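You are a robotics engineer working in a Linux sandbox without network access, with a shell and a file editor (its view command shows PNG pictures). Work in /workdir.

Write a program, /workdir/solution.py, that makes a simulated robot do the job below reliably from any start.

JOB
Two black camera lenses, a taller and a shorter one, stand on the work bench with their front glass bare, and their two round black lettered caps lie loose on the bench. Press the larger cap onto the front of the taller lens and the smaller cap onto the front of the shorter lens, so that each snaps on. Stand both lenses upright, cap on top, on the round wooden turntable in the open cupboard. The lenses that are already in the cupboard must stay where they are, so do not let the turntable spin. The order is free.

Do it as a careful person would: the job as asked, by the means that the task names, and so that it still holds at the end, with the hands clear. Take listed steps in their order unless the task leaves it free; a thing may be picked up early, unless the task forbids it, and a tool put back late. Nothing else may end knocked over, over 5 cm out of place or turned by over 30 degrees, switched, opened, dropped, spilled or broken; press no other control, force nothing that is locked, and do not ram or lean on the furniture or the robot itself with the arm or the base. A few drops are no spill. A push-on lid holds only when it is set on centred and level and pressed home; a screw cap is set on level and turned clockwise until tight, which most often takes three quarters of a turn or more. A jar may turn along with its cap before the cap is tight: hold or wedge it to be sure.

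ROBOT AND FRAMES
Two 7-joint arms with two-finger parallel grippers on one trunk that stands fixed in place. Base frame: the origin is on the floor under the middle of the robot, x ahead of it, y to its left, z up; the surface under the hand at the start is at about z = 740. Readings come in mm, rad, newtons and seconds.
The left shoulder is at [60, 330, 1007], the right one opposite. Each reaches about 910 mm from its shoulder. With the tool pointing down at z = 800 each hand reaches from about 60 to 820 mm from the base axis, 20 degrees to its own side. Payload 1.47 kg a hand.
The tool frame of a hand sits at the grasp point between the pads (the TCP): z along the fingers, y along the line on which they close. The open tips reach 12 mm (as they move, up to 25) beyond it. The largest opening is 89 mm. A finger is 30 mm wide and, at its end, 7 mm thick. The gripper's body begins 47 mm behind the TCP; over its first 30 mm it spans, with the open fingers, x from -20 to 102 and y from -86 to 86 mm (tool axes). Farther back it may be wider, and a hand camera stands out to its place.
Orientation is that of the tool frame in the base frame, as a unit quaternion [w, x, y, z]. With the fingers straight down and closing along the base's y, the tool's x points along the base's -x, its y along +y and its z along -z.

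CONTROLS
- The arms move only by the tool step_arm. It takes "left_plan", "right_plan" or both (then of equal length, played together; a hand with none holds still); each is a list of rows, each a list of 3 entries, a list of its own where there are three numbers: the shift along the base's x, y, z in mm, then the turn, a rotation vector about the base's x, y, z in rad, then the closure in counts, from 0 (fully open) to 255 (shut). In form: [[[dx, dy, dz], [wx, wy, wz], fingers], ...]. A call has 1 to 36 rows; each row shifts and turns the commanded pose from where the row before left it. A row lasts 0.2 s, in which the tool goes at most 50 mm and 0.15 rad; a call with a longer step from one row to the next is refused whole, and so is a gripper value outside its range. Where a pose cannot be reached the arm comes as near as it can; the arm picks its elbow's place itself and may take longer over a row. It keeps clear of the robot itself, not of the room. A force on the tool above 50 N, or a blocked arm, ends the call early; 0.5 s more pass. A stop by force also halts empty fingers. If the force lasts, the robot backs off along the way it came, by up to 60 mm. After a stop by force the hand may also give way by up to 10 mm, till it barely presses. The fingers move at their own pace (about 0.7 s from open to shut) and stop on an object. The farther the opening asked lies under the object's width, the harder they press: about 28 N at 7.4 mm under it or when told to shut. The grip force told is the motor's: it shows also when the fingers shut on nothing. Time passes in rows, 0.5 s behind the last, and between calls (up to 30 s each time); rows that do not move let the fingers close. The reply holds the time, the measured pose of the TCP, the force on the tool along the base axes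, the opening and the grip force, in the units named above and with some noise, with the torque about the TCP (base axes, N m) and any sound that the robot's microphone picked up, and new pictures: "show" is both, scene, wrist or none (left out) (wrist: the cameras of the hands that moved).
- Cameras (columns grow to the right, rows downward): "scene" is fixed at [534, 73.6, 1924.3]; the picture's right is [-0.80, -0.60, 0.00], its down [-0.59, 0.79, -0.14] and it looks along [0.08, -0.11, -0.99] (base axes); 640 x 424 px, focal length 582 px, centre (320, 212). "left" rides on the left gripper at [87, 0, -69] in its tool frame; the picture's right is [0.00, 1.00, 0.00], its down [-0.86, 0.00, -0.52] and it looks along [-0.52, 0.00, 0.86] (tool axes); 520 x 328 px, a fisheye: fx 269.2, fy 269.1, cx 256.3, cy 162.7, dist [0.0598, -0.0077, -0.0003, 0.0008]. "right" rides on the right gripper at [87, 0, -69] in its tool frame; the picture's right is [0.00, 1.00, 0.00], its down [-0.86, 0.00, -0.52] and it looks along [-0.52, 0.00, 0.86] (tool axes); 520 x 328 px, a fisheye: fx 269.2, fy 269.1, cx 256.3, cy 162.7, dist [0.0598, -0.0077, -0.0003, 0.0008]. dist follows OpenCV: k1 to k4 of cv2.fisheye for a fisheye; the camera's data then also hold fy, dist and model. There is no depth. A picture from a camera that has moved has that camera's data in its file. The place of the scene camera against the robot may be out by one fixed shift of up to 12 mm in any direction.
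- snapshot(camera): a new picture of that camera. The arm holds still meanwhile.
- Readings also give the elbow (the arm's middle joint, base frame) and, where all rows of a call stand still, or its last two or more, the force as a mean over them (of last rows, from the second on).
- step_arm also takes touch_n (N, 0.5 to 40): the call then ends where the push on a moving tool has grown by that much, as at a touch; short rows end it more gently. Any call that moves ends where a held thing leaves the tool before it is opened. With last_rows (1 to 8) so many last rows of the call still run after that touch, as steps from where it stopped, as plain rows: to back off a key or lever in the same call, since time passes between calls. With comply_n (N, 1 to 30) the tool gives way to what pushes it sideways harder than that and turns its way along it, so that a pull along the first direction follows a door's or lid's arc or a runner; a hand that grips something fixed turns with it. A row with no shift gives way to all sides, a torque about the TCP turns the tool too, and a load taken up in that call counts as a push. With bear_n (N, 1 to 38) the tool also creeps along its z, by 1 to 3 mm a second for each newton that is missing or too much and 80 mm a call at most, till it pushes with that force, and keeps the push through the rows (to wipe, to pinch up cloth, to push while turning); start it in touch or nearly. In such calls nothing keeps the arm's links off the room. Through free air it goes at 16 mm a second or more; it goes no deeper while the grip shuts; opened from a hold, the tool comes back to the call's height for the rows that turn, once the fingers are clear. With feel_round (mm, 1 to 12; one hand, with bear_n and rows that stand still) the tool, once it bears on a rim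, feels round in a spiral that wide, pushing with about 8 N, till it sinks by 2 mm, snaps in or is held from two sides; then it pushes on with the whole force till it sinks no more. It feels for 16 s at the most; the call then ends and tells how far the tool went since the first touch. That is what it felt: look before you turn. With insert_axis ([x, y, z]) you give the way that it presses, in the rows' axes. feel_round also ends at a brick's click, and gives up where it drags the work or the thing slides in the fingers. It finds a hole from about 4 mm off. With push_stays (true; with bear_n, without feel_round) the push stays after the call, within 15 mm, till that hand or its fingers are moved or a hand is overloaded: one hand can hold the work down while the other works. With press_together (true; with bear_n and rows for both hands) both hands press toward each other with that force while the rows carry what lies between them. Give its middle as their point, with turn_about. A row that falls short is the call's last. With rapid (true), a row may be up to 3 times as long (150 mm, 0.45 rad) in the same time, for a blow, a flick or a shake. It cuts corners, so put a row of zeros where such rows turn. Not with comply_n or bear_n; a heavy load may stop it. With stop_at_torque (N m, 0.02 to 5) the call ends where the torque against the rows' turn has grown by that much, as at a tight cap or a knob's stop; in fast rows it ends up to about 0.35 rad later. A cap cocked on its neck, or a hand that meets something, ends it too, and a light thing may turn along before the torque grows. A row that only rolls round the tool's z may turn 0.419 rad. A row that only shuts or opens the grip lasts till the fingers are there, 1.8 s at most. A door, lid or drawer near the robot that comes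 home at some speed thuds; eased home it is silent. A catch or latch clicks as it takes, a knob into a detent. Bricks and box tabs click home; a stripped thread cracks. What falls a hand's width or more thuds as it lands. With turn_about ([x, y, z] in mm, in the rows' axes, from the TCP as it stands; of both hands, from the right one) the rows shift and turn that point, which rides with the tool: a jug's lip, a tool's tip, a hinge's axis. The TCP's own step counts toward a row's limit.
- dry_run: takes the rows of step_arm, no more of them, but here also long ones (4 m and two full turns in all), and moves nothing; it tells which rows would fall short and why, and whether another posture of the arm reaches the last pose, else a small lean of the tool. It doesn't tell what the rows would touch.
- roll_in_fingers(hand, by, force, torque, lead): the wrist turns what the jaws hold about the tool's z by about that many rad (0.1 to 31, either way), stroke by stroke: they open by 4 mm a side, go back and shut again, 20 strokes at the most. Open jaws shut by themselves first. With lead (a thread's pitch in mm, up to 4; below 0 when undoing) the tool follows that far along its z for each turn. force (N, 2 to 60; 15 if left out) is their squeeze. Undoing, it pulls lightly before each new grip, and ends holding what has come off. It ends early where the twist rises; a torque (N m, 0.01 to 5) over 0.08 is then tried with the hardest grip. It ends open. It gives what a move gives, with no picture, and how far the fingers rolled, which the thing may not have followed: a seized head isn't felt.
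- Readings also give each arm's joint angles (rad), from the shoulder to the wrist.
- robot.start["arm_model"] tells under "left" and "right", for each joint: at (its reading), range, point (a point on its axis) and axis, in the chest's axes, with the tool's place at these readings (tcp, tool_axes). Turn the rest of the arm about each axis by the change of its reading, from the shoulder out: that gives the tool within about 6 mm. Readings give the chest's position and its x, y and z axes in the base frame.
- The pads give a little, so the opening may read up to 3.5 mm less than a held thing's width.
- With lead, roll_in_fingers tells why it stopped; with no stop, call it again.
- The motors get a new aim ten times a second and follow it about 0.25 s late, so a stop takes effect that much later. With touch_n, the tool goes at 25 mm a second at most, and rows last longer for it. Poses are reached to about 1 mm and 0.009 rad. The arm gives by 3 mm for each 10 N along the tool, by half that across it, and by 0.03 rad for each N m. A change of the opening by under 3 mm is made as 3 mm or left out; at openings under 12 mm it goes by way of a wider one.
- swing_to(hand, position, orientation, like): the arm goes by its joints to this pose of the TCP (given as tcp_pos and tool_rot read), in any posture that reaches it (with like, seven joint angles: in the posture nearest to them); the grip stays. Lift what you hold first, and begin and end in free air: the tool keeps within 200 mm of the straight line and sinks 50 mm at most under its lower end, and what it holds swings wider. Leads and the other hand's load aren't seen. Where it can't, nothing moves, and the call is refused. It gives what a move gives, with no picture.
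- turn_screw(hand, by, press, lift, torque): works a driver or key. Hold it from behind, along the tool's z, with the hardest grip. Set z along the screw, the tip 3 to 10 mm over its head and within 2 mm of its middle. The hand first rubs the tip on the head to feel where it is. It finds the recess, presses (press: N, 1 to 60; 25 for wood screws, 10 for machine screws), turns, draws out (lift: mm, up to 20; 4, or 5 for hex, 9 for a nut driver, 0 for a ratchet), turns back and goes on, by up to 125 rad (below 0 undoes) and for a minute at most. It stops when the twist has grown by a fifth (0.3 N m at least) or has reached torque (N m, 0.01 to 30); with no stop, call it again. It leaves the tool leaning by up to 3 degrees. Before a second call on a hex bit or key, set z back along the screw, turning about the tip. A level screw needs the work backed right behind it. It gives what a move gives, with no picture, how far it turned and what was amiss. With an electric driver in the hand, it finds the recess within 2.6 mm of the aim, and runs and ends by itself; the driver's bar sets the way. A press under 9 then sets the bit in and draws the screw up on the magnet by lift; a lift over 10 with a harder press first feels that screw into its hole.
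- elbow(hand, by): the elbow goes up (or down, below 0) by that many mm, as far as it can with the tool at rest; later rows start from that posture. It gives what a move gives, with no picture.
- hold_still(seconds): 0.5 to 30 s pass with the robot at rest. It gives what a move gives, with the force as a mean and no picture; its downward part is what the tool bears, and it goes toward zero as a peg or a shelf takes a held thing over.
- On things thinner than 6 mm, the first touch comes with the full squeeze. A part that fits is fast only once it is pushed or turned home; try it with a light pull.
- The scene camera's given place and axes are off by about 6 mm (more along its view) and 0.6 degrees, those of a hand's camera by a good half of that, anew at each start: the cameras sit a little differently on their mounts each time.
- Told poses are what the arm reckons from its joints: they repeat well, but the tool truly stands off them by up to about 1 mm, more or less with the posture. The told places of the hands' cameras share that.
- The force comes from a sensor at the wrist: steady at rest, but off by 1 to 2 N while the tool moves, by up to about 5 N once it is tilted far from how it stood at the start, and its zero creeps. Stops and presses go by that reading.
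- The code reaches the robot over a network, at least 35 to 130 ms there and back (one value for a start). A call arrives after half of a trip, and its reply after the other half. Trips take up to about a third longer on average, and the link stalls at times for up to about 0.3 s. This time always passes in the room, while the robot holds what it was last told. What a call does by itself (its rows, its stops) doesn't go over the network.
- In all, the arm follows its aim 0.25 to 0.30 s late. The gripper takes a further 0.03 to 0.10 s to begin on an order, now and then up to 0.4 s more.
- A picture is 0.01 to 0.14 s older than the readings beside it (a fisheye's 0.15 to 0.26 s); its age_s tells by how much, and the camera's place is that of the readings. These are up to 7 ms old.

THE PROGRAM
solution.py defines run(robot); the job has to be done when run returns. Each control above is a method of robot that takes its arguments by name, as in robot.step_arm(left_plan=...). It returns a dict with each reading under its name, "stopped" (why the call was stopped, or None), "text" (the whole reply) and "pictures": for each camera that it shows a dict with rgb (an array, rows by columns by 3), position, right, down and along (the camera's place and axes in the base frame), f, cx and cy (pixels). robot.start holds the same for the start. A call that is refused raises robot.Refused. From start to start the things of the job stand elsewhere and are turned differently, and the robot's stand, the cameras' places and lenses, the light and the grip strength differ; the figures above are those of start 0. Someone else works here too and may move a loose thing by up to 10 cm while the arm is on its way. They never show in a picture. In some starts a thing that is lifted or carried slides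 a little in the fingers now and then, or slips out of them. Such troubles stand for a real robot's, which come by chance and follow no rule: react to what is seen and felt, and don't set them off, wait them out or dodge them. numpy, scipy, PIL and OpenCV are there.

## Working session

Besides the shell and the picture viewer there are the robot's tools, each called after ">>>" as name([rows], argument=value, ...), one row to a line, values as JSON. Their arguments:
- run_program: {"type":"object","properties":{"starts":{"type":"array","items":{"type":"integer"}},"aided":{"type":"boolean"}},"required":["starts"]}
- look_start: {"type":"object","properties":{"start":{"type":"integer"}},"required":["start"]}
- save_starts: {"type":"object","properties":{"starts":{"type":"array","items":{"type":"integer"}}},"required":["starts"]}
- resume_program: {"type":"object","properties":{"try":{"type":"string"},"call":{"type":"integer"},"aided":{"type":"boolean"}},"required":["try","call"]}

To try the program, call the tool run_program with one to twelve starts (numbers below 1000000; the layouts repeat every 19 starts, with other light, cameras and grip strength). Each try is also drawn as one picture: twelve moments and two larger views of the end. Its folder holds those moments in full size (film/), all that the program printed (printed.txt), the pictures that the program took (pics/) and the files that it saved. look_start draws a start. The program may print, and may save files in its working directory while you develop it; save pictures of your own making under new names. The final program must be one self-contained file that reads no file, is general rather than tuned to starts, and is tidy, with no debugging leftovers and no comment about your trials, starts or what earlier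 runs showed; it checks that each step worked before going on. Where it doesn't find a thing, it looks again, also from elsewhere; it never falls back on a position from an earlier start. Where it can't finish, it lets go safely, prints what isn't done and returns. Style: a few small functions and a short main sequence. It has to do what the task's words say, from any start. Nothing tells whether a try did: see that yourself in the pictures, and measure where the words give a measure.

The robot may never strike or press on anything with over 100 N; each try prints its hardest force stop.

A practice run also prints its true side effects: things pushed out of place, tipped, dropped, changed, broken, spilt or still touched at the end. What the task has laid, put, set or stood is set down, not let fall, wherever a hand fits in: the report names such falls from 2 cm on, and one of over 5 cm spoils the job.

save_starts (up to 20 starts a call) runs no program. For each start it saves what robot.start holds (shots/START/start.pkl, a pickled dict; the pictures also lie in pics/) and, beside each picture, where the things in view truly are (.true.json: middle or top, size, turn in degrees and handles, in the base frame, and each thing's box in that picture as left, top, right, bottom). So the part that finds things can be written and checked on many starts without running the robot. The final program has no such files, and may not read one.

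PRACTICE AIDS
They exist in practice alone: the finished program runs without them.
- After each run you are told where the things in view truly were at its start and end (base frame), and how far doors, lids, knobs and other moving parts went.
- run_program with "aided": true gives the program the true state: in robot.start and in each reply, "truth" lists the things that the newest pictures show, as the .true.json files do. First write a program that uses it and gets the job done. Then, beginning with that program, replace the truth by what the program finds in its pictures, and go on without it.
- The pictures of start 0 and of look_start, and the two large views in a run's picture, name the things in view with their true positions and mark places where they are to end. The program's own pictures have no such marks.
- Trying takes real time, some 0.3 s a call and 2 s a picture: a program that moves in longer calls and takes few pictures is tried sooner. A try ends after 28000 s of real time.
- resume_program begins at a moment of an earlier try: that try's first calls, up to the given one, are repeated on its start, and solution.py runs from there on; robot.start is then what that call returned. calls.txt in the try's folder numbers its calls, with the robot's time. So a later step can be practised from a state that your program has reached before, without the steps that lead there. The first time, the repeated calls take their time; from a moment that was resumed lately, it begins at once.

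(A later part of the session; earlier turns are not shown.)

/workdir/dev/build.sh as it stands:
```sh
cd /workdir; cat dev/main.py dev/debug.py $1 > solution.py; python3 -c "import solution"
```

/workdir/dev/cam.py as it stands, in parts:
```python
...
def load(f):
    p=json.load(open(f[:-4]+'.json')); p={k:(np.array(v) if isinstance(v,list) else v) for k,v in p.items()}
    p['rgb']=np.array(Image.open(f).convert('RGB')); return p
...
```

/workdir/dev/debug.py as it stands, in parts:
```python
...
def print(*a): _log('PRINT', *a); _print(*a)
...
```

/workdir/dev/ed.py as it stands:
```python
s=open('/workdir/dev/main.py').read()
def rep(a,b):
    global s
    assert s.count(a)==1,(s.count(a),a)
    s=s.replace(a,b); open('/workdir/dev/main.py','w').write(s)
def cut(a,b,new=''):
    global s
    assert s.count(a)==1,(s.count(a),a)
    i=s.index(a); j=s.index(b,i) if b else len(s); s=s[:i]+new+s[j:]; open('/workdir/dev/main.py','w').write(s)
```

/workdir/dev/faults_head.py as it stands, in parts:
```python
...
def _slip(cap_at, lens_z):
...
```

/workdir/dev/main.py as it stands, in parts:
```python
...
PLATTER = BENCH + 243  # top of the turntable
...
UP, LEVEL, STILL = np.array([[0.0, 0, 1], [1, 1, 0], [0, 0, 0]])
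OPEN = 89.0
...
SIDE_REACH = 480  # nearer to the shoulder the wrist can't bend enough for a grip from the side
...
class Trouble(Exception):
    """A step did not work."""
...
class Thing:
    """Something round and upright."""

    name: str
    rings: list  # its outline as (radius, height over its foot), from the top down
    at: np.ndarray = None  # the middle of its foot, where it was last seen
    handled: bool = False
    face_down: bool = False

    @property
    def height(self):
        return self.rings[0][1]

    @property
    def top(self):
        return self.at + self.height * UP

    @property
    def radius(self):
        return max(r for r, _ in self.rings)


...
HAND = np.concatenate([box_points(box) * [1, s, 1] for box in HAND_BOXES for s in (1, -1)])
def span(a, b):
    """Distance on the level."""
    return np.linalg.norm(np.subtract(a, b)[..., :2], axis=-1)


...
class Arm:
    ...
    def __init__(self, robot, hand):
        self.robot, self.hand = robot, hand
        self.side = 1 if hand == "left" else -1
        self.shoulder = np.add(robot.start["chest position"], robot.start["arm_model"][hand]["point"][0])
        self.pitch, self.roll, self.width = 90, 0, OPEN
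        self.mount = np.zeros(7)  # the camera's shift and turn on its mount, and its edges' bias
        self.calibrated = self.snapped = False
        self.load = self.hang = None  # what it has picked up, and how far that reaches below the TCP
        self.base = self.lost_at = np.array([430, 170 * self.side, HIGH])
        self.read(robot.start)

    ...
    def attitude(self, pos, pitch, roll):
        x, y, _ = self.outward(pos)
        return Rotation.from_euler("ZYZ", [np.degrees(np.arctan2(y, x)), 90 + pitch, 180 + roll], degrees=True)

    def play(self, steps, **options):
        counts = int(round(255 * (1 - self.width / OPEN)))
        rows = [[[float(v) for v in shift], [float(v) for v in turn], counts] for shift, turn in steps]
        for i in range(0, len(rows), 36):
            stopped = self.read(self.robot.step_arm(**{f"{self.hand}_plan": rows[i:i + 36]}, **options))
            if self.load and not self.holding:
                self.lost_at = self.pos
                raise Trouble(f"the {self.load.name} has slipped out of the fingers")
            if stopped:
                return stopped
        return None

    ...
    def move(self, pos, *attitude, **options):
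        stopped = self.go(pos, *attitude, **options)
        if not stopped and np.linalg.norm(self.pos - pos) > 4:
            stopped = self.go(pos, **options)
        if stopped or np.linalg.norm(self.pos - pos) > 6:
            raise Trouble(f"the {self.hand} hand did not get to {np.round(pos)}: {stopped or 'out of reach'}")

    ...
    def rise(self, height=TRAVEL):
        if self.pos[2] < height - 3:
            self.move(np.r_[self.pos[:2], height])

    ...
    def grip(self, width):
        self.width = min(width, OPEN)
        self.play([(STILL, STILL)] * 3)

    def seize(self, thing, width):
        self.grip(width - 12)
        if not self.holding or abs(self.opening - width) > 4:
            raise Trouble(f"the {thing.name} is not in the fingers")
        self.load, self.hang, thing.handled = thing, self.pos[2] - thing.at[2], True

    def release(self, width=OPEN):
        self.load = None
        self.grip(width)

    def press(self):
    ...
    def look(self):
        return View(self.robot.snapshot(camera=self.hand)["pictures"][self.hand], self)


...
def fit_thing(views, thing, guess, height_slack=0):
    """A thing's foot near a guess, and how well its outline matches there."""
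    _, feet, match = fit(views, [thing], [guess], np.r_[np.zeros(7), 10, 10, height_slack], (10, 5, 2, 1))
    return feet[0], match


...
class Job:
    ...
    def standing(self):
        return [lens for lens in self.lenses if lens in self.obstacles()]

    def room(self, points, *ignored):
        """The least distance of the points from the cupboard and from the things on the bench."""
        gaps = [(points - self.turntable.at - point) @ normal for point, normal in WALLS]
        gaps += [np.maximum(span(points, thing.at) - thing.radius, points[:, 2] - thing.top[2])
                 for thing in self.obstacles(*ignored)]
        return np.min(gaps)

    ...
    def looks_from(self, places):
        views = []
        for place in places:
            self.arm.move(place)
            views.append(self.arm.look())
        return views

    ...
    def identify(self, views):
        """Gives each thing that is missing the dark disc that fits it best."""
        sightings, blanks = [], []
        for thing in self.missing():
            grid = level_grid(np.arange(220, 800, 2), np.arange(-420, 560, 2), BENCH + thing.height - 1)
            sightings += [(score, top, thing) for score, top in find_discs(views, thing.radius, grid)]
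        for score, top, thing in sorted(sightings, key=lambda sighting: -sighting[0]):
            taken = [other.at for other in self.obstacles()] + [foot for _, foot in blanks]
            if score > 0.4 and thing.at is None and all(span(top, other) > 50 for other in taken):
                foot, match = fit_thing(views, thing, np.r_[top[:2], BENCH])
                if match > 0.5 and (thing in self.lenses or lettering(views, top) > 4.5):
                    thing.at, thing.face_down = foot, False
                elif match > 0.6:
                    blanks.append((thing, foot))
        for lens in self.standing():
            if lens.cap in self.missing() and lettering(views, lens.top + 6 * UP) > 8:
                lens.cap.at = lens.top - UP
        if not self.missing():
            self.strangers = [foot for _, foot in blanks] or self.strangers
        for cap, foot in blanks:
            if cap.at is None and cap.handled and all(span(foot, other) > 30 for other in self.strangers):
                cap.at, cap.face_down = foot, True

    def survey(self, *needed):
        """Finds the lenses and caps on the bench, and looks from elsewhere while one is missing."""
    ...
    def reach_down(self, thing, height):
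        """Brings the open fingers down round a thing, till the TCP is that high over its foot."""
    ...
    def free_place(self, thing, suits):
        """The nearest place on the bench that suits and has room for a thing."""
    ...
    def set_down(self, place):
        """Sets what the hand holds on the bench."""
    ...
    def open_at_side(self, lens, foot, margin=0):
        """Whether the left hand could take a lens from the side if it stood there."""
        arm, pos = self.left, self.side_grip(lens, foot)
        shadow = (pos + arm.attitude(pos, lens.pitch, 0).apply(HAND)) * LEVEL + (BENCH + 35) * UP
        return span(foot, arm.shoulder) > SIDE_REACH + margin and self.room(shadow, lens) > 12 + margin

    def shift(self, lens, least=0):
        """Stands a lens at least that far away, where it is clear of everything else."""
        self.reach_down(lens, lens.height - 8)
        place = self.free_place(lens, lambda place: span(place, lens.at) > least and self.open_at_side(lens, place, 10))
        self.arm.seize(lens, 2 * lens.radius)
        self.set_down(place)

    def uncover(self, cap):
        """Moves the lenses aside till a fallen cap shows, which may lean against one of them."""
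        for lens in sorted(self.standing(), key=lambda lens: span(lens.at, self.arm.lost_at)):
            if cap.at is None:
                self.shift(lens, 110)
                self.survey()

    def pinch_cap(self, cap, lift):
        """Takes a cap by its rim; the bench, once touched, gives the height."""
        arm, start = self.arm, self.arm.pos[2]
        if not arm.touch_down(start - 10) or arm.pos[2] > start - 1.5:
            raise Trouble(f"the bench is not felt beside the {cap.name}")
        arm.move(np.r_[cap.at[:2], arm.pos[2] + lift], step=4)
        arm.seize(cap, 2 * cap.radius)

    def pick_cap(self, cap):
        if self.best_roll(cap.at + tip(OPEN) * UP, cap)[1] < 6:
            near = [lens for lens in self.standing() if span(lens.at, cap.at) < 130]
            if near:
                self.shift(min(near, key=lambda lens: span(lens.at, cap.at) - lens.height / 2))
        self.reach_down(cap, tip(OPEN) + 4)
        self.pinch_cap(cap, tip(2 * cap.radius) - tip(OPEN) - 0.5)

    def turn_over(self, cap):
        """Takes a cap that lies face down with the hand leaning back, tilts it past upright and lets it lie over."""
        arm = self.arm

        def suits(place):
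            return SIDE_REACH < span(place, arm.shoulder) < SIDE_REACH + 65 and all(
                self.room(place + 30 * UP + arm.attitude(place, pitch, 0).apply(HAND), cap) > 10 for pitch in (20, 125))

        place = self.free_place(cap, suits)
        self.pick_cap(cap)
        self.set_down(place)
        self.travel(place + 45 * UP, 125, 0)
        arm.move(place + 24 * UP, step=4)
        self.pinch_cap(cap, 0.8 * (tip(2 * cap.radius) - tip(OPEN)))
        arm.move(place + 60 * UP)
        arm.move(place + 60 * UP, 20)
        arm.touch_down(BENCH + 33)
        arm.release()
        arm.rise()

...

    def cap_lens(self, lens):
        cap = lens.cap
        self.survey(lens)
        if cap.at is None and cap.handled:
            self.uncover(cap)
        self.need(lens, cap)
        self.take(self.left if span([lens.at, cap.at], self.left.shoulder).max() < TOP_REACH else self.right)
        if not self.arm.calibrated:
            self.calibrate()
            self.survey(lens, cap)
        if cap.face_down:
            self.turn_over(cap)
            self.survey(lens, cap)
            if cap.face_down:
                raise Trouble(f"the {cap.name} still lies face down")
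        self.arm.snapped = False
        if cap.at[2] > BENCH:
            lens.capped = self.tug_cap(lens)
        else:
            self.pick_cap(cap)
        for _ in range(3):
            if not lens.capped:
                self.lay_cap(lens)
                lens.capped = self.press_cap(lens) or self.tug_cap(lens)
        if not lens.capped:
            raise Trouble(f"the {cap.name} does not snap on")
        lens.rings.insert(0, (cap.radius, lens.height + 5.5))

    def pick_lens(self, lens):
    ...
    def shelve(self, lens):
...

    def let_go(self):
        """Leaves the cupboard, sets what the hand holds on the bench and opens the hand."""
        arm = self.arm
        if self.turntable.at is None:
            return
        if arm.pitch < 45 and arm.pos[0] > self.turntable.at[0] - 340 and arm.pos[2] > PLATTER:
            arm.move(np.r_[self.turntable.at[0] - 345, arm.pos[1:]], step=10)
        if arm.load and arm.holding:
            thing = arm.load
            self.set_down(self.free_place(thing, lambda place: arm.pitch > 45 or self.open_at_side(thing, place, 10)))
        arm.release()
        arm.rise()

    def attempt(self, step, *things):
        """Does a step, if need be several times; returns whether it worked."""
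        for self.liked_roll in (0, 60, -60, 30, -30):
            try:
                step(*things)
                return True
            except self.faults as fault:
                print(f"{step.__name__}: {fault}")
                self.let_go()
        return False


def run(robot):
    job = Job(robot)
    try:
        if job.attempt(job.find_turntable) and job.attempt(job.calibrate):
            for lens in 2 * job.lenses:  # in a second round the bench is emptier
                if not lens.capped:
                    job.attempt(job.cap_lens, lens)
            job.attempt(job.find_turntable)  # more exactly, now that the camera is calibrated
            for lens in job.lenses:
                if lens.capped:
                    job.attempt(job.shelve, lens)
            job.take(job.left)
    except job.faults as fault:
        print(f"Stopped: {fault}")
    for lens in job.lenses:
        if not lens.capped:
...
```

```bash
cd /workdir; sed 's/ M \[[^]]*\]//; s/ q \[.*//' runs/019_start12/log.txt | grep -v "discs\|letter\| look \|1050\.\|1049\." | awk '/inject slip/{c++} c>=2' | head -42 | cut -c1-130; echo; sed 's/ M \[[^]]*\]//; s/ q \[.*//' runs/019_start5/log.txt | grep -B9 -A9 "slipped" | cut -c1-120; echo;  sed 's/ M \[[^]]*\]//; s/ q \[.*//' runs/019_start10/log.txt | grep -B9 -A7 "slipped" | cut -c1-140
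```

```text
PRINT inject slip [470.5 -91.1 837.7]
#138 250.3 step_ l [470.5 -91.2 837.7] F [-0.3, 0.2, 0.3] op 88.8 0.0
PRINT cap_lens: the smaller cap has slipped out of the fingers
== let_go 
#139 251.6 step_ l [470.5 -91.2 837.7] F [-0.3, 0.2, 0.1] op 88.8 0.0
#140 252.8 step_ l [469.8 -90.9 905.2] F [-0.2, 0.3, 0.1] op 88.8 0.1
== cap_lens  shorter lens
== survey  shorter lens
    T ultra-wide lens front cap [488.0, -84.0, 771.0] 75
#147 263.9 step_ l [ 389.3  -89.7 1051.8] F [0.0, 0.3, 0.3] op 88.8 0.0
    fit taller lens [26, 27, 28] [558.8  54.8 740. ] d [0.8 0.8 0. ] match 0.96 
    fit shorter lens [26, 27, 28] [529.4 -69.8 740. ] d [-0.6 -1.8  0. ] match 0.86 
    fit smaller cap [26, 27, 28] [659.7 399.7 740. ] d [-4.3 -4.3  0. ] match 0.42 
    fit smaller cap [26, 27, 28] [506.2 523.4 740. ] d [-3.8  3.4  0. ] match 0.49 
    fit smaller cap [29, 30, 31] [667.8 400.  740. ] d [ 3.8 -4.   0. ] match 0.47 
    fit smaller cap [29, 30, 31] [507.6 522.2 740. ] d [-0.4  4.2  0. ] match 0.39 
    fit smaller cap [32, 33, 34] [659.6 400.8 740. ] d [-4.4 -3.2  0. ] match 0.36 
== uncover  smaller cap
== shift  shorter lens 
    roll 60 room 32
#161 284.9 step_ l [529.8 -69.  903.8] F [-0.2, 0.2, 0.0] op 88.8 0.1
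    fit shorter lens [35] [529.1 -70.4 740. ] d [-0.3 -0.6  0. ] match 0.72 
#163 289.1 step_ l [529.2 -70.7 825.5] F [-0.3, 0.2, 0.1] op 88.8 0.0
#164 291.9 step_ l [529.2 -70.1 788.6] F [-0.4, 0.3, 0.1] op 88.8 0.0
== free_place  shorter lens 
#165 297.9 step_ l [529.  -71.7 791.3] F [-0.9, -0.2, 2.8] op 76.4 28.3
PRINT cap_lens: the shorter lens is not in the fingers
== let_go 
#166 299.8 step_ l [529.  -71.5 788.9] F [-0.2, 0.3, 0.1] op 88.8 0.1
#167 301.4 step_ l [528.8 -70.9 904.8] F [-0.3, 0.2, -0.1] op 88.8 0.0
== cap_lens  shorter lens
== survey  shorter lens
    T ultra-wide lens [534.0, -71.0, 771.0] 0
    T ultra-wide lens front cap [492.0, -88.0, 772.0] 90
#172 310.5 step_ l [ 519.7   50.1 1048.9] F [-0.1, 0.3, 0.2] op 88.8 0.2
    fit taller lens [36, 37, 38] [559.5  54.6 740. ] d [-0.5  0.6  0. ] match 0.97 
    fit shorter lens [36, 37, 38] [533.6 -70.7 740. ] d [-2.4 -2.7  0. ] match 0.84 
    fit smaller cap [36, 37, 38] [659.4 401.  740. ] d [-4.6 -3.   0. ] match 0.42 
    fit smaller cap [36, 37, 38] [508.4 520.1 740. ] d [-1.6  0.1  0. ] match 0.53 
== pick_cap  smaller cap
    roll -60 room 178
    roll -60 room 178

#117 203.1 step_ l [373.4 -97.1 785.1] F [-0.4, -0.8, -0.2] op 88.7 0.1
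#118 205.1 step_ l [373.4 -97.2 764.2] F [-0.6, -0.9, -0.1] op 88.7 0.0
#119 207.1 step_ l [374.  -97.  758.1] F [-0.5, -1.0, 0.3] op 88.7 0.0
    >> touch
#120 208.3 step_ l [373.3 -97.3 764.4] F [-0.5, -1.0, -0.2] op 88.7 0.0
#121 209.9 step_ l [373.6 -97.5 764.9] F [0.3, -0.7, 1.1] op 63.2 28.1
#122 211.1 step_ l [372.9 -96.8 800. ] F [-0.6, -1.0, -0.4] op 63.2 27.9
#123 213.3 step_ l [372.8 -97.1 799.6] F [-0.5, 0.0, -0.6] op 52.0 0.0
    >> stopped in row 8 (left hand): the held thing left the tool; the commanded pose is now the measured one
PRINT cap_lens: the smaller cap has slipped out of the fingers
== let_go 
#124 214.9 step_ l [373.  -97.  799.6] F [-0.3, 0.2, -0.6] op 88.7 0.1
#125 217.7 step_ l [372.6 -96.9 905.2] F [-1.2, 0.5, 0.1] op 88.7 0.1
== cap_lens  shorter lens
== survey  shorter lens
#126 221.1 step_ l [ 430.1  169.6 1049.2] F [-0.9, 0.0, -0.8] op 88.7 0.0
#127 222.4 swing l [ 430.   169.7 1049.6] F [-0.8, 0.0, -0.9] op 88.7 0.0
#128 223.4 step_ l [ 429.7  170.  1050. ] F [-0.8, -0.1, -0.9] op 88.7 0.1
#129 look 24

    discs 32.2 0.54@664,450 0.52@408,-100 0.40@544,-20 0.37@504,-392
    fit smaller cap [21, 22, 23] [665.4 447.7 740. ] d [ 1.4 -2.3  0. ] match 0.51 
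    letter 0.8 [664.  450.  746.5] [21, 22, 23]
    fit smaller cap [21, 22, 23] [ 407.7 -100.5  740. ] d [-0.3 -0.5  0. ] match 0.67 
    letter 31.4 [ 408.  -100.   746.5] [21, 22, 23]
    roll 0 room 50
#98 154.1 step_ l [490.7 -31.8 995. ] F [0.1, -0.1, 0.2] op 62.6 0.0
    >> heard: thud
    >> stopped in row 5 (left hand): the held thing left the tool; the commanded pose is now the measured one
PRINT cap_lens: the larger cap has slipped out of the fingers
== let_go 
#99 155.5 step_ l [491.1 -31.8 995.1] F [0.5, -0.2, 0.4] op 88.9 0.0
== cap_lens  taller lens
== survey  taller lens
#100 159.2 step_ l [ 429.5  170.4 1050. ] F [0.3, -0.3, 0.1] op 88.9 0.0
#101 160.0 swing l [ 430.4  170.5 1050.2] F [0.5, -0.4, 0.2] op 88.9 0.1
#102 161.0 step_ l [ 429.8  169.3 1050.2] F [0.6, -0.1, 0.0] op 88.9 0.1
```

```bash
cd /workdir && sed 's/ M \[[^]]*\]//; s/ q \[.*//' runs/019_start10/log.txt | grep -v "discs\|letter\| look \|1050\.\|1049\.\|roll" | awk '/has slipped/{exit} {print}' | grep -v "\[[0-9]*, [0-9]*, [0-9]*\]" | tail -24 | cut -c1-130
```

```text
#73 121.2 step_ l [530.7 142.2 870.7] F [-0.6, 1.7, 41.0] op 0.0 22.2
#74 122.7 step_ l [530.9 142.3 881.7] F [0.1, -0.1, 0.0] op 0.0 22.8
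#75 124.5 step_ l [530.9 141.8 881.9] F [0.1, 0.0, -0.3] op 88.9 0.0
== tug_cap  taller lens
#76 125.5 step_ l [530.8 141.6 905.2] F [0.1, -0.1, -0.3] op 88.9 0.1
#77 126.6 step_ l [529.6 142.5 872.5] F [0.3, -0.1, 0.0] op 88.9 0.2
#78 128.4 step_ l [530.3 141.8 858.5] F [0.4, 0.0, 0.2] op 88.9 0.0
#79 129.8 step_ l [530.6 141.8 858.8] F [-0.1, 0.3, 2.7] op 73.1 25.6
#80 131.5 step_ l [530.  141.8 865.7] F [0.3, -0.1, -0.5] op 73.1 25.2
== lay_cap  taller lens
#81 132.5 step_ l [530.5 141.5 873.4] F [0.0, 0.0, 0.0] op 73.1 25.4
#82 133.8 step_ l [520.4 207.4 879.7] F [0.4, -0.2, -0.1] op 73.1 26.0
    fit taller lens [17] [526.9 138.  740. ] d [-3.3 -3.9  0. ] match 0.06 
== survey  taller lens
    T wide-angle lens [531.0, 118.0, 792.0] 0
    T wide-angle lens front cap [437.0, 167.0, 1037.0] 35
    T wide-angle lens front cap [528.0, 46.0, 1036.0] 35
    T wide-angle lens front cap [395.0, -97.0, 1037.0] 34
    T wide-angle lens front cap [548.0, 148.0, 1037.0] 35
    T wide-angle lens front cap [356.0, 43.0, 1037.0] 35
    T wide-angle lens front cap [506.0, -126.0, 1037.0] 35
#98 154.1 step_ l [490.7 -31.8 995. ] F [0.1, -0.1, 0.2] op 62.6 0.0
    >> heard: thud
    >> stopped in row 5 (left hand): the held thing left the tool; the commanded pose is now the measured one
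```

```bash
cd /workdir/dev && diff main.py main_v5.py && cat > /tmp/e5.py <<'EOF'
import sys; sys.path.insert(0,'/workdir/dev')
from ed import *
rep('''                self.lost_at = self.pos
                raise Trouble(f"the {self.load.name} has slipped''','''                lost, self.load, self.lost_at = self.load, None, self.pos
                raise Trouble(f"the {lost.name} has slipped''')
rep('if match > 0.5 and (thing in self.lenses or','if match > 0.58 and (thing in self.lenses or')
rep('elif match > 0.6:','elif match > 0.58:')
rep('''            if cap.at is None:
                self.shift(lens, 110)
''','''            if cap.at is None:
                x, y, _ = self.arm.attitude(lens.at, 90, 0).inv().apply(lens.at - self.arm.lost_at)
                self.liked_roll = np.degrees(np.arctan2(y, x))  # keeps the fingers off the side where it fell
                self.shift(lens, 110)
''')
cut('    def let_go(self):',None,'''    def let_go(self):
        """Leaves the cupboard, sets what the hand holds on the bench and lifts the open hand."""
        arm = self.arm
        if not arm.load and arm.width < OPEN:
            arm.release()
        if arm.pitch < 45 and arm.pos[0] > self.turntable.at[0] - 340 and arm.pos[2] > PLATTER:
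            arm.move(np.r_[self.turntable.at[0] - 345, arm.pos[1:]], step=10)
        if thing := arm.load:
            self.set_down(self.free_place(thing, lambda place: arm.pitch > 45 or self.open_at_side(thing, place, 10)))
        arm.rise()

    def attempt(self, step, *things):
        """Does a step, if need be several times, each time with a free hand; returns whether it worked."""
        for roll in (0, 60, -60, 30, -30):
            self.liked_roll = roll
            try:
                if self.turntable.at is not None:
                    self.let_go()
                step(*things)
                return True
            except self.faults as fault:
                print(f"{step.__name__}: {fault}")
        return False


def run(robot):
    job = Job(robot)
    if job.attempt(job.find_turntable) and job.attempt(job.calibrate):
        for lens in 2 * job.lenses:  # in a second round the bench is emptier
            if not lens.capped:
                job.attempt(job.cap_lens, lens)
        job.attempt(job.find_turntable)  # more exactly, now that the camera is calibrated
        for lens in job.lenses:
            if lens.capped:
                job.attempt(job.shelve, lens)
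    job.attempt(job.take, job.left)
    for lens in job.lenses:
        if not lens.capped:
            print(f"Not done: the {lens.cap.name} is not on the {lens.name}.")
        if not lens.shelved:
            print(f"Not done: the {lens.name} is not on the turntable.")
''')
EOF
python3 /tmp/e5.py; python3 --version; sed -n '/def pick_lens/,/def let_go/p' main.py
```

```text
Python 3.13.15
    def pick_lens(self, lens):
        arm = self.left

        def approach():
            if not self.open_at_side(lens, lens.at):
                self.shift(lens)
                self.take(arm)
            pos = self.side_grip(lens, lens.at) - 30 * arm.outward(lens.at)
            arm.swing(np.r_[pos[:2], HIGH], lens.pitch)
            arm.move(pos + 100 * UP)

        self.take(arm)
        self.survey(lens)
        self.close_in(lens, approach)
        pos = self.side_grip(lens, lens.at)
        arm.move(pos - 20 * arm.outward(pos) + 55 * UP, touch_n=6)
        arm.move(pos, touch_n=5)
        arm.seize(lens, lens.waist[0])

    def shelve(self, lens):
        arm = self.left
        angle = np.radians(lens.bearing)
        place = self.turntable.at + 118 * np.array([-np.cos(angle), np.sin(angle), 0])
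        pos = self.side_grip(lens, place)
        gate = np.array([self.turntable.at[0] - 290, pos[1], pos[2] + lens.hover])
        self.pick_lens(lens)
        arm.move(np.r_[arm.pos[:2], BENCH + 120 + arm.hang], step=25)
        arm.move(gate, step=25)
        foot, match = fit_thing([arm.look()], lens, arm.pos + place - pos, height_slack=10)
        if match < 0.25 or foot[2] < PLATTER + 4:
            raise Trouble(f"the {lens.name} has slid in the fingers")
        arm.move(pos + lens.hover * UP, touch_n=4)
        if not arm.touch_down(pos[2] - 8, 2.5):
            raise Trouble("the turntable is not felt")
        arm.release(lens.waist[0] + 11)
        lens.shelved, lens.at = True, place
        arm.move(arm.pos - 35 * arm.outward(pos), step=5)
        arm.move(gate, step=15)
        if fit_thing([arm.look()], lens, place)[1] < 0.2:
            print(f"The {lens.name} is not seen to stand where it was set down.")
        arm.move(gate - [100, 0, 0])

    def let_go(self):
```

```bash
cd /workdir/dev && cat > /tmp/e6.py <<'EOF'
import sys; sys.path.insert(0,'/workdir/dev')
from ed import *
rep('''        lens.shelved, lens.at = True, place
''','')
rep('''        if fit_thing([arm.look()], lens, place)[1] < 0.2:
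            print(f"The {lens.name} is not seen to stand where it was set down.")
        arm.move(gate - [100, 0, 0])
''','''        if all(fit_thing([view], lens, place)[1] < 0.25 for view in self.looks_from([gate, gate - [100, 0, 0]])):
            raise Trouble(f"the {lens.name} is not seen to stand where it was set down")
        lens.shelved = True
''')
rep('''    def pick_lens(self, lens):
''','''    def pick_lens(self, lens):
        """Takes a lens from the side, by its rubber ring."""
''')
rep('''    def shelve(self, lens):
''','''    def shelve(self, lens):
        """Carries a lens into the cupboard and sets it straight down, so that the turntable stays at rest."""
''')
rep('''    def cap_lens(self, lens):
''','''    def cap_lens(self, lens):
        """Snaps a cap onto its lens, with the arm that reaches both."""
''')
rep('''    def pick_cap(self, cap):
''','''    def pick_cap(self, cap):
        """Takes a cap off the bench, after moving a lens that is in the hand's way."""
''')
EOF
python3 /tmp/e6.py; cp main.py main_v6.py
cat faults_head.py > extra.py; cat >> extra.py <<'EOF'
_far = lambda s, L: span(s.pos, L.at) > 20
_TESTS = {12: _slip(_far, 0), 1: _slip(_far, 0), 4: _slip(_far, 0), 13: _slip(lambda s, L: False, 950)}
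EOF
sh build.sh dev/extra.py
```

```text
(no output)
```

>>> run_program(starts=[12,1,4,13], aided=true)

```text
start 12: the program ran to its end; ended at 416 s after 265 calls; force stops 0; side effects: lens/cap tipped; picture: runs/020_start12/film.png
truly, at the start (base frame, mm): ultra-wide lens middle [530.0, -70.0, 771.0], turned -90.0 degrees; wide-angle lens middle [530.0, 70.0, 792.0], turned -90.0 degrees; turntable platter top [991.0, -49.0, 983.0], turned -90.0 degrees; cupboard wing latch middle [540.0, -395.0, 1172.0], turned to 90.0 degrees (shut 0.0, open 90.0)
truly, at the end (base frame, mm): ultra-wide lens middle [425.0, -115.0, 771.0], turned -100.0 degrees; wide-angle lens middle [910.0, 34.0, 1035.0], turned -80.0 degrees; turntable platter top [991.0, -49.0, 983.0], turned -90.0 degrees; cupboard wing latch middle [540.0, -395.0, 1172.0], turned to 90.0 degrees (shut 0.0, open 90.0); ultra-wide lens front cap middle [433.0, -54.0, 744.0], turned -125.0 degrees; left cupboard door middle [773.0, 339.0, 990.0], turned to 0.0 degrees (shut 0.0, open 125.0); ultra-wide lens focus ring middle [425.0, -115.0, 787.0], turned to 0.0 degrees (shut 0.0, open 120.0); clear uv filter middle [545.0, 395.0, 743.0], turned -80.0 degrees; right cupboard door middle [646.0, -305.0, 990.0], turned to 128.0 degrees (shut 0.0, open 128.0); ultra-wide lens aperture ring middle [425.0, -115.0, 760.0], turned to 0.0 degrees (shut 0.0, open 51.0)
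truly, parts that move: cupboard wing latch turns from 0 (shut) to 90 (open) degrees: 90 at the start, 90 to 90 on the way, 90 at the end; right cupboard door turns from 0 (shut) to 128 (open) degrees: 128 at the start, 128 to 128 on the way, 128 at the end; wide-angle lens focus ring turns from 0 (shut) to 120 (open) degrees: 0 at the start, 0 to 0 on the way, 0 at the end; ultra-wide lens focus ring turns from 0 (shut) to 120 (open) degrees: 0 at the start, 0 to 0 on the way, 0 at the end; left cupboard door turns from 0 (shut) to 125 (open) degrees: 0 at the start, 0 to 0 on the way, 0 at the end; ultra-wide lens aperture ring turns from 0 (shut) to 51 (open) degrees: 0 at the start, 0 to 0 on the way, 0 at the end; reportage lens focus switch slides from 0 (shut) to 5 (open) mm: 0 at the start, 0 to 0 on the way, 0 at the end; reportage lens focus ring turns from 0 (shut) to 120 (open) degrees: 0 at the start, 0 to 0 on the way, 0 at the end
cap_lens: the larger cap has slipped out of the fingers
cap_lens: the smaller cap has slipped out of the fingers
cap_lens: there is no free place for the smaller cap
cap_lens: there is no free place for the smaller cap
cap_lens: there is no free place for the smaller cap
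cap_lens: there is no free place for the smaller cap
cap_lens: there is no free place for the smaller cap
cap_lens: there is no free place for the smaller cap
cap_lens: there is no free place for the smaller cap
cap_lens: there is no free place for the smaller cap
cap_lens: there is no free place for the smaller cap
Not done: the smaller cap is not on the shorter lens.
Not done: the shorter lens is not on the turntable.

start 1: the program ran to its end; ended at 331 s after 242 calls; force stops 0; side effects: lens/cap tipped; lens/cap tipped; picture: runs/020_start1/film.png
truly, at the start (base frame, mm): ultra-wide lens middle [530.0, -20.0, 771.0], turned -90.0 degrees; wide-angle lens middle [530.0, 120.0, 792.0], turned -90.0 degrees; turntable platter top [991.0, 1.0, 983.0], turned -90.0 degrees; cupboard wing latch middle [540.0, -345.0, 1172.0], turned to 90.0 degrees (shut 0.0, open 90.0)
truly, at the end (base frame, mm): 
truly, parts that move: cupboard wing latch turns from 0 (shut) to 90 (open) degrees: 90 at the start, 90 to 90 on the way, 90 at the end; right cupboard door turns from 0 (shut) to 128 (open) degrees: 128 at the start, 128 to 128 on the way, 128 at the end; wide-angle lens focus ring turns from 0 (shut) to 120 (open) degrees: 0 at the start, 0 to 0 on the way, 0 at the end; ultra-wide lens focus ring turns from 0 (shut) to 120 (open) degrees: 0 at the start, 0 to 0 on the way, 0 at the end; left cupboard door turns from 0 (shut) to 125 (open) degrees: 0 at the start, 0 to 0 on the way, 0 at the end; reportage lens focus ring turns from 0 (shut) to 120 (open) degrees: 0 at the start, 0 to 0 on the way, 0 at the end; portrait lens focus ring turns from 0 (shut) to 120 (open) degrees: 0 at the start, 0 to 0 on the way, 0 at the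 end; reportage lens focus switch slides from 0 (shut) to 5 (open) mm: 0 at the start, 0 to 0 on the way, 0 at the end
cap_lens: the larger cap has slipped out of the fingers
cap_lens: there is no free place for the larger cap
cap_lens: there is no free place for the larger cap
cap_lens: there is no free place for the larger cap
cap_lens: there is no free place for the larger cap
cap_lens: the smaller cap has slipped out of the fingers
cap_lens: there is no free place for the smaller cap
cap_lens: there is no free place for the smaller cap
cap_lens: there is no free place for the smaller cap
cap_lens: there is no free place for the smaller cap
cap_lens: there is no free place for the larger cap
cap_lens: there is no free place for the larger cap
cap_lens: there is no free place for the larger cap
cap_lens: there is no free place for the larger cap
cap_lens: there is no free place for the larger cap
cap_lens: there is no free place for the smaller cap
cap_lens: there is no free place for the smaller cap
cap_lens: there is no free place for the smaller cap
cap_lens: there is no free place for the smaller cap
cap_lens: there is no free place for the smaller cap
Not done: the larger cap is not on the taller lens.
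Not done: the taller lens is not on the turntable.
Not done: the smaller cap is not on the shorter lens.
Not done: the shorter lens is not on the turntable.

start 4: the program ran to its end; ended at 353 s after 233 calls; force stops 0; side effects: lens/cap tipped; picture: runs/020_start4/film.png
truly, at the start (base frame, mm): ultra-wide lens middle [530.0, -20.0, 771.0], turned -90.0 degrees; wide-angle lens middle [530.0, 120.0, 792.0], turned -90.0 degrees; turntable platter top [991.0, 1.0, 983.0], turned -90.0 degrees; cupboard wing latch middle [540.0, -345.0, 1172.0], turned to 90.0 degrees (shut 0.0, open 90.0); right cupboard door middle [646.0, -255.0, 990.0], turned to 128.0 degrees (shut 0.0, open 128.0)
truly, at the end (base frame, mm): ultra-wide lens middle [426.0, -66.0, 771.0], turned -101.0 degrees; wide-angle lens middle [902.0, 85.0, 1035.0], turned -82.0 degrees; turntable platter top [991.0, 1.0, 983.0], turned -90.0 degrees; cupboard wing latch middle [540.0, -345.0, 1172.0], turned to 90.0 degrees (shut 0.0, open 90.0); ultra-wide lens front cap middle [450.0, 17.0, 744.0], turned -178.0 degrees; ultra-wide lens focus ring middle [426.0, -66.0, 787.0], turned to 0.0 degrees (shut 0.0, open 120.0); ultra-wide lens aperture ring middle [426.0, -66.0, 760.0], turned to 0.0 degrees (shut 0.0, open 51.0); left cupboard door middle [773.0, 389.0, 990.0], turned to 0.0 degrees (shut 0.0, open 125.0); right cupboard door middle [646.0, -255.0, 990.0], turned to 128.0 degrees (shut 0.0, open 128.0); clear uv filter middle [545.0, 445.0, 743.0], turned -80.0 degrees
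truly, parts that move: cupboard wing latch turns from 0 (shut) to 90 (open) degrees: 90 at the start, 90 to 90 on the way, 90 at the end; right cupboard door turns from 0 (shut) to 128 (open) degrees: 128 at the start, 128 to 128 on the way, 128 at the end; wide-angle lens focus ring turns from 0 (shut) to 120 (open) degrees: 0 at the start, 0 to 0.3 on the way, 0.3 at the end; ultra-wide lens focus ring turns from 0 (shut) to 120 (open) degrees: 0 at the start, 0 to 0 on the way, 0 at the end; ultra-wide lens aperture ring turns from 0 (shut) to 51 (open) degrees: 0 at the start, 0 to 0 on the way, 0 at the end; left cupboard door turns from 0 (shut) to 125 (open) degrees: 0 at the start, 0 to 0 on the way, 0 at the end; reportage lens focus ring turns from 0 (shut) to 120 (open) degrees: 0 at the start, 0 to 0 on the way, 0 at the end; reportage lens focus switch slides from 0 (shut) to 5 (open) mm: 0 at the start, 0 to 0 on the way, 0 at the end
cap_lens: the larger cap has slipped out of the fingers
cap_lens: the smaller cap has slipped out of the fingers
cap_lens: there is no free place for the smaller cap
cap_lens: there is no free place for the smaller cap
cap_lens: there is no free place for the smaller cap
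cap_lens: there is no free place for the smaller cap
cap_lens: there is no free place for the smaller cap
cap_lens: there is no free place for the smaller cap
cap_lens: there is no free place for the smaller cap
cap_lens: there is no free place for the smaller cap
cap_lens: there is no free place for the smaller cap
Not done: the smaller cap is not on the shorter lens.
Not done: the shorter lens is not on the turntable.

start 13: the program ran to its end; ended at 445 s after 322 calls; force stops 0; side effects: lens tipped; lens was dropped, not set down; lens was dropped, not set down; picture: runs/020_start13/film.png
truly, at the start (base frame, mm): ultra-wide lens middle [530.0, -20.0, 771.0], turned -90.0 degrees; wide-angle lens middle [530.0, 120.0, 792.0], turned -90.0 degrees; turntable platter top [991.0, 1.0, 983.0], turned -90.0 degrees; cupboard wing latch middle [540.0, -345.0, 1172.0], turned to 90.0 degrees (shut 0.0, open 90.0); right cupboard door middle [646.0, -255.0, 990.0], turned to 128.0 degrees (shut 0.0, open 128.0)
truly, at the end (base frame, mm): ultra-wide lens middle [776.0, -51.0, 809.0], turned -91.0 degrees; wide-angle lens middle [549.0, 236.0, 777.0], turned -26.0 degrees; turntable platter top [991.0, 1.0, 983.0], turned -90.0 degrees; cupboard wing latch middle [540.0, -345.0, 1172.0], turned to 90.0 degrees (shut 0.0, open 90.0); rear lens cap middle [529.0, 196.0, 774.0], turned -26.0 degrees; wide-angle lens focus ring middle [555.0, 247.0, 777.0], turned to 0.0 degrees (shut 0.0, open 120.0); wide-angle lens front cap middle [571.0, 280.0, 779.0], turned -26.0 degrees; left cupboard door middle [773.0, 389.0, 990.0], turned to 0.0 degrees (shut 0.0, open 125.0); right cupboard door middle [646.0, -255.0, 990.0], turned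 to 128.0 degrees (shut 0.0, open 128.0); clear uv filter middle [545.0, 445.0, 743.0], turned -80.0 degrees
truly, parts that move: cupboard wing latch turns from 0 (shut) to 90 (open) degrees: 90 at the start, 90 to 90 on the way, 90 at the end; right cupboard door turns from 0 (shut) to 128 (open) degrees: 128 at the start, 128 to 128 on the way, 128 at the end; wide-angle lens focus ring turns from 0 (shut) to 120 (open) degrees: 0 at the start, 0 to 0 on the way, 0 at the end; ultra-wide lens focus ring turns from 0 (shut) to 120 (open) degrees: 0 at the start, 0 to 0 on the way, 0 at the end; ultra-wide lens aperture ring turns from 0 (shut) to 51 (open) degrees: 0 at the start, 0 to 0 on the way, 0 at the end; left cupboard door turns from 0 (shut) to 125 (open) degrees: 0 at the start, 0 to 0 on the way, 0 at the end; reportage lens focus ring turns from 0 (shut) to 120 (open) degrees: 0 at the start, 0 to 0 on the way, 0 at the end; reportage lens focus switch slides from 0 (shut) to 5 (open) mm: 0 at the start, 0 to 0 on the way, 0 at the end
shelve: the taller lens has slipped out of the fingers
shelve: the taller lens is not to be seen
shelve: the taller lens is not to be seen
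shelve: the taller lens is not to be seen
shelve: the taller lens is not to be seen
shelve: the shorter lens has slipped out of the fingers
shelve: the shorter lens is not to be seen
shelve: the shorter lens is not to be seen
shelve: the shorter lens is not to be seen
shelve: the shorter lens is not to be seen
Not done: the taller lens is not on the turntable.
Not done: the shorter lens is not on the turntable.
```

```bash
cd /workdir/dev && cat > /tmp/e7.py <<'EOF'
import sys; sys.path.insert(0,'/workdir/dev')
from ed import *
cut('    def shift(self, lens, least=0):','    def uncover','''    def shift(self, lens, *spots):
        """Stands a lens where it is clear of everything else and far from these spots."""
        def suits(place):
            return all(span(place, spot) > 180 for spot in spots) and self.open_at_side(lens, place, 10)

        self.reach_down(lens, lens.height - 8)
        place = self.free_place(lens, suits)
        self.arm.seize(lens, 2 * lens.radius)
        self.set_down(place)

''')
rep('self.shift(lens, 110)','self.shift(lens, self.arm.lost_at)')
cut('''        def suits(place):
            return SIDE_REACH <''','''        self.pick_cap(cap)
        self.set_down(place)''','''        def roomy(place, *ignored):
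            hands = [place + 30 * UP + arm.attitude(place, pitch, 0).apply(HAND) for pitch in (20, 125)]
            return 0 < span(place, arm.shoulder) - SIDE_REACH < 65 and self.room(np.vstack(hands), cap, *ignored) > 10

        place = self.free_place(cap, lambda place: roomy(place, *self.lenses))
        for lens in sorted(self.standing(), key=lambda lens: span(lens.at, place)):
            if not roomy(place):
                self.shift(lens, place, cap.at)
''')
EOF
python3 /tmp/e7.py; cp main.py main_v7.py; sh build.sh dev/extra.py
```

```text
(no output)
```

>>> run_program(starts=[12,1,4], aided=true)

```text
start 12: the program ran to its end; ended at 484 s after 279 calls; force stops 0; side effects: none; picture: runs/021_start12/film.png
truly, at the start (base frame, mm): ultra-wide lens middle [530.0, -70.0, 771.0], turned -90.0 degrees; wide-angle lens middle [530.0, 70.0, 792.0], turned -90.0 degrees; turntable platter top [991.0, -49.0, 983.0], turned -90.0 degrees; cupboard wing latch middle [540.0, -395.0, 1172.0], turned to 90.0 degrees (shut 0.0, open 90.0)
truly, at the end (base frame, mm): ultra-wide lens middle [875.0, -62.0, 1014.0], turned -76.0 degrees; wide-angle lens middle [912.0, 34.0, 1035.0], turned -80.0 degrees; cupboard wing latch middle [540.0, -395.0, 1172.0], turned to 90.0 degrees (shut 0.0, open 90.0); left cupboard door middle [773.0, 339.0, 990.0], turned to 0.0 degrees (shut 0.0, open 125.0); clear uv filter middle [545.0, 395.0, 743.0], turned -80.0 degrees; right cupboard door middle [646.0, -305.0, 990.0], turned to 128.0 degrees (shut 0.0, open 128.0)
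truly, parts that move: cupboard wing latch turns from 0 (shut) to 90 (open) degrees: 90 at the start, 90 to 90 on the way, 90 at the end; right cupboard door turns from 0 (shut) to 128 (open) degrees: 128 at the start, 128 to 128 on the way, 128 at the end; wide-angle lens focus ring turns from 0 (shut) to 120 (open) degrees: 0 at the start, 0 to 0 on the way, 0 at the end; ultra-wide lens focus ring turns from 0 (shut) to 120 (open) degrees: 0 at the start, 0 to 0 on the way, 0 at the end; left cupboard door turns from 0 (shut) to 125 (open) degrees: 0 at the start, 0 to 0 on the way, 0 at the end; ultra-wide lens aperture ring turns from 0 (shut) to 51 (open) degrees: 0 at the start, 0 to 0 on the way, 0 at the end; reportage lens focus switch slides from 0 (shut) to 5 (open) mm: 0 at the start, 0 to 0 on the way, 0 at the end; reportage lens focus ring turns from 0 (shut) to 120 (open) degrees: 0 at the start, 0 to 0 on the way, 0 at the end
cap_lens: the larger cap has slipped out of the fingers
cap_lens: the smaller cap has slipped out of the fingers

start 1: the program ran to its end; ended at 464 s after 270 calls; force stops 0; side effects: none; picture: runs/021_start1/film.png
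truly, at the start (base frame, mm): ultra-wide lens middle [530.0, -20.0, 771.0], turned -90.0 degrees; wide-angle lens middle [530.0, 120.0, 792.0], turned -90.0 degrees; turntable platter top [991.0, 1.0, 983.0], turned -90.0 degrees; cupboard wing latch middle [540.0, -345.0, 1172.0], turned to 90.0 degrees (shut 0.0, open 90.0)
truly, at the end (base frame, mm): ultra-wide lens middle [874.0, -12.0, 1014.0], turned -76.0 degrees; wide-angle lens middle [910.0, 84.0, 1035.0], turned -82.0 degrees; cupboard wing latch middle [540.0, -345.0, 1172.0], turned to 90.0 degrees (shut 0.0, open 90.0); left cupboard door middle [773.0, 389.0, 990.0], turned to 0.0 degrees (shut 0.0, open 125.0); right cupboard door middle [646.0, -255.0, 990.0], turned to 128.0 degrees (shut 0.0, open 128.0); clear uv filter middle [545.0, 445.0, 743.0], turned -80.0 degrees
truly, parts that move: cupboard wing latch turns from 0 (shut) to 90 (open) degrees: 90 at the start, 90 to 90 on the way, 90 at the end; right cupboard door turns from 0 (shut) to 128 (open) degrees: 128 at the start, 128 to 128 on the way, 128 at the end; wide-angle lens focus ring turns from 0 (shut) to 120 (open) degrees: 0 at the start, 0 to 0 on the way, 0 at the end; ultra-wide lens focus ring turns from 0 (shut) to 120 (open) degrees: 0 at the start, 0 to 0 on the way, 0 at the end; left cupboard door turns from 0 (shut) to 125 (open) degrees: 0 at the start, 0 to 0 on the way, 0 at the end; reportage lens focus ring turns from 0 (shut) to 120 (open) degrees: 0 at the start, 0 to 0 on the way, 0 at the end; portrait lens focus ring turns from 0 (shut) to 120 (open) degrees: 0 at the start, 0 to 0 on the way, 0 at the end; reportage lens focus switch slides from 0 (shut) to 5 (open) mm: 0 at the start, 0 to 0 on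 the way, 0 at the end
cap_lens: the larger cap has slipped out of the fingers
cap_lens: the smaller cap has slipped out of the fingers

start 4: the program ran to its end; ended at 1531 s after 959 calls; force stops 0; side effects: lens/cap tipped; picture: runs/021_start4/film.png
truly, at the start (base frame, mm): ultra-wide lens middle [530.0, -20.0, 771.0], turned -90.0 degrees; wide-angle lens middle [530.0, 120.0, 792.0], turned -90.0 degrees; turntable platter top [991.0, 1.0, 983.0], turned -90.0 degrees; cupboard wing latch middle [540.0, -345.0, 1172.0], turned to 90.0 degrees (shut 0.0, open 90.0); right cupboard door middle [646.0, -255.0, 990.0], turned to 128.0 degrees (shut 0.0, open 128.0)
truly, at the end (base frame, mm): ultra-wide lens middle [483.0, -204.0, 771.0], turned -111.0 degrees; wide-angle lens middle [907.0, 85.0, 1035.0], turned -64.0 degrees; turntable platter top [991.0, 1.0, 983.0], turned -90.0 degrees; cupboard wing latch middle [540.0, -345.0, 1172.0], turned to 90.0 degrees (shut 0.0, open 90.0); ultra-wide lens front cap middle [492.0, -28.0, 771.0], turned -105.0 degrees; left cupboard door middle [773.0, 389.0, 990.0], turned to 0.0 degrees (shut 0.0, open 125.0); right cupboard door middle [646.0, -255.0, 990.0], turned to 128.0 degrees (shut 0.0, open 128.0); clear uv filter middle [545.0, 445.0, 743.0], turned -80.0 degrees
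truly, parts that move: cupboard wing latch turns from 0 (shut) to 90 (open) degrees: 90 at the start, 90 to 90 on the way, 90 at the end; right cupboard door turns from 0 (shut) to 128 (open) degrees: 128 at the start, 128 to 128 on the way, 128 at the end; wide-angle lens focus ring turns from 0 (shut) to 120 (open) degrees: 0 at the start, 0 to 1.1 on the way, 1.1 at the end; ultra-wide lens focus ring turns from 0 (shut) to 120 (open) degrees: 0 at the start, 0 to 0.1 on the way, 0.1 at the end; ultra-wide lens aperture ring turns from 0 (shut) to 51 (open) degrees: 0 at the start, 0 to 0 on the way, 0 at the end; left cupboard door turns from 0 (shut) to 125 (open) degrees: 0 at the start, 0 to 0 on the way, 0 at the end; reportage lens focus ring turns from 0 (shut) to 120 (open) degrees: 0 at the start, 0 to 0 on the way, 0 at the end; reportage lens focus switch slides from 0 (shut) to 5 (open) mm: 0 at the start, 0 to 0 on the way, 0 at the end
cap_lens: the larger cap has slipped out of the fingers
cap_lens: the larger cap has slipped out of the fingers
cap_lens: the smaller cap has slipped out of the fingers
cap_lens: the smaller cap is not to be seen
cap_lens: the smaller cap is not to be seen
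cap_lens: the smaller cap is not to be seen
cap_lens: the smaller cap is not to be seen
cap_lens: the smaller cap is not to be seen
cap_lens: the smaller cap is not to be seen
cap_lens: the smaller cap is not to be seen
cap_lens: the smaller cap is not to be seen
cap_lens: the smaller cap is not to be seen
Not done: the smaller cap is not on the shorter lens.
Not done: the shorter lens is not on the turntable.
```

```bash
cd /workdir/dev && cat > /tmp/e8.py <<'EOF'
import sys; sys.path.insert(0,'/workdir/dev')
from ed import *
rep('''                lost, self.load, self.lost_at = self.load, None, self.pos
                raise Trouble(f"the {lost.name} has slipped''','''                thing = self.load
                self.release()
                raise Trouble(f"the {thing.name} has slipped''')
rep('''        self.load = None
        self.grip(width)
''','''        if self.load:
            self.load.left_at, self.load = self.pos, None
        self.grip(width)
''')
rep('self.base = self.lost_at = ','self.base = ')
rep('''    handled: bool = False
''','''    left_at: np.ndarray = None  # where it last left the fingers
    handled: bool = False
''')
cut('''        for lens in sorted(self.standing(), key=lambda lens: span(lens.at, self.arm.lost_at)):''','''    def pinch_cap''','''        spot = cap.left_at
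        for lens in sorted(self.standing(), key=lambda lens: span(lens.at, spot)):
            if cap.at is None and span(lens.at, spot) < 170:
                x, y, _ = self.arm.attitude(lens.at, 90, 0).inv().apply(lens.at - spot)
                self.liked_roll = np.degrees(np.arctan2(y, x))  # keeps the fingers off the side where it fell
                self.shift(lens, spot)
                self.survey()

''')
rep('''    left_at: np.ndarray = None  # where it last left the fingers
    handled: bool = False
    face_down: bool = False
''','''    left_at: np.ndarray = None  # where it last left the fingers
    face_down: bool = False

    @property
    def handled(self):
        return self.left_at is not None
''')
rep('self.load, self.hang, thing.handled = thing, self.pos[2] - thing.at[2], True','self.load, self.hang = thing, self.pos[2] - thing.at[2]')
EOF
python3 /tmp/e8.py; cp main.py main_v8.py; python3 -m pyflakes main.py; awk 'length>120{print FILENAME": "FNR": "length}' main.py; wc -l main.py; grep -n "lost_at\|handled" main.py; sed -n '/def identify/,/def reach_down/p' main.py
```

```text
main.py: 22: 122
main.py: 509: 123
786 main.py
53:    def handled(self):
469:            if cap.at is None and cap.handled and all(span(foot, other) > 30 for other in self.strangers):
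678:        if cap.at is None and cap.handled:
    def identify(self, views):
        """Gives each thing that is missing the dark disc that fits it best."""
        sightings, blanks = [], []
        for thing in self.missing():
            grid = level_grid(np.arange(220, 800, 2), np.arange(-420, 560, 2), BENCH + thing.height - 1)
            sightings += [(score, top, thing) for score, top in find_discs(views, thing.radius, grid)]
        for score, top, thing in sorted(sightings, key=lambda sighting: -sighting[0]):
            taken = [other.at for other in self.obstacles()] + [foot for _, foot in blanks]
            if score > 0.4 and thing.at is None and all(span(top, other) > 50 for other in taken):
                foot, match = fit_thing(views, thing, np.r_[top[:2], BENCH])
                if match > 0.58 and (thing in self.lenses or lettering(views, top) > 4.5):
                    thing.at, thing.face_down = foot, False
                elif match > 0.58:
                    blanks.append((thing, foot))
        for lens in self.standing():
            if lens.cap in self.missing() and lettering(views, lens.top + 6 * UP) > 8:
                lens.cap.at = lens.top - UP
        if not self.missing():
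            self.strangers = [foot for _, foot in blanks] or self.strangers
        for cap, foot in blanks:
            if cap.at is None and cap.handled and all(span(foot, other) > 30 for other in self.strangers):
                cap.at, cap.face_down = foot, True

    def survey(self, *needed):
        """Finds the lenses and caps on the bench, and looks from elsewhere while one is missing."""
        arm = self.arm
        self.take(arm)
        for thing in self.obstacles():
            thing.at = None
        for spots in SURVEYS:
            views = self.looks_from([(x, y * arm.side, HIGH) for x, y in spots])
            self.identify(views)
            if not self.missing():
                break
        self.need(*needed)
        return views

    def need(self, *things):
        for thing in things:
            if thing.at is None:
                raise Trouble(f"the {thing.name} is not to be seen")

    def locate(self, thing, view):
        """Measures a thing from close by; returns whether it is still where it was."""
        foot, match = fit_thing([view], thing, thing.at)
        if match > 0.45:
            thing.at = foot
        return match > 0.45

    def close_in(self, thing, approach):
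        """Goes up to a thing and measures it, following it if it has been moved; returns the picture."""
        for _ in range(3):
            approach()
            view = self.arm.look()
            if self.locate(thing, view):
                return view
            self.survey(thing)
        raise Trouble(f"the {thing.name} is not where it was seen")

    def calibrate(self):
        """Learns how the camera sits on its mount, from the things seen from afar and from close by, rolled three ways."""
        arm = self.arm
        arm.mount = np.zeros(7)
        views = self.survey()
        if not self.standing():
            raise Trouble("no lens is to be seen")
        lens = min(self.standing(), key=lambda lens: span(lens.at, arm.shoulder))
        for roll in (-110, 0, 110):
            self.travel(np.r_[lens.at[:2], TRAVEL], 90, roll)
            views.append(arm.look())
        mount, match = fit_mount(views, self.obstacles())
        if match < 0.5:
            raise Trouble("the views of the bench do not agree")
        arm.mount, arm.calibrated = mount, True
    def reach_down(self, thing, height):
python3.13: No module named pyflakes
```

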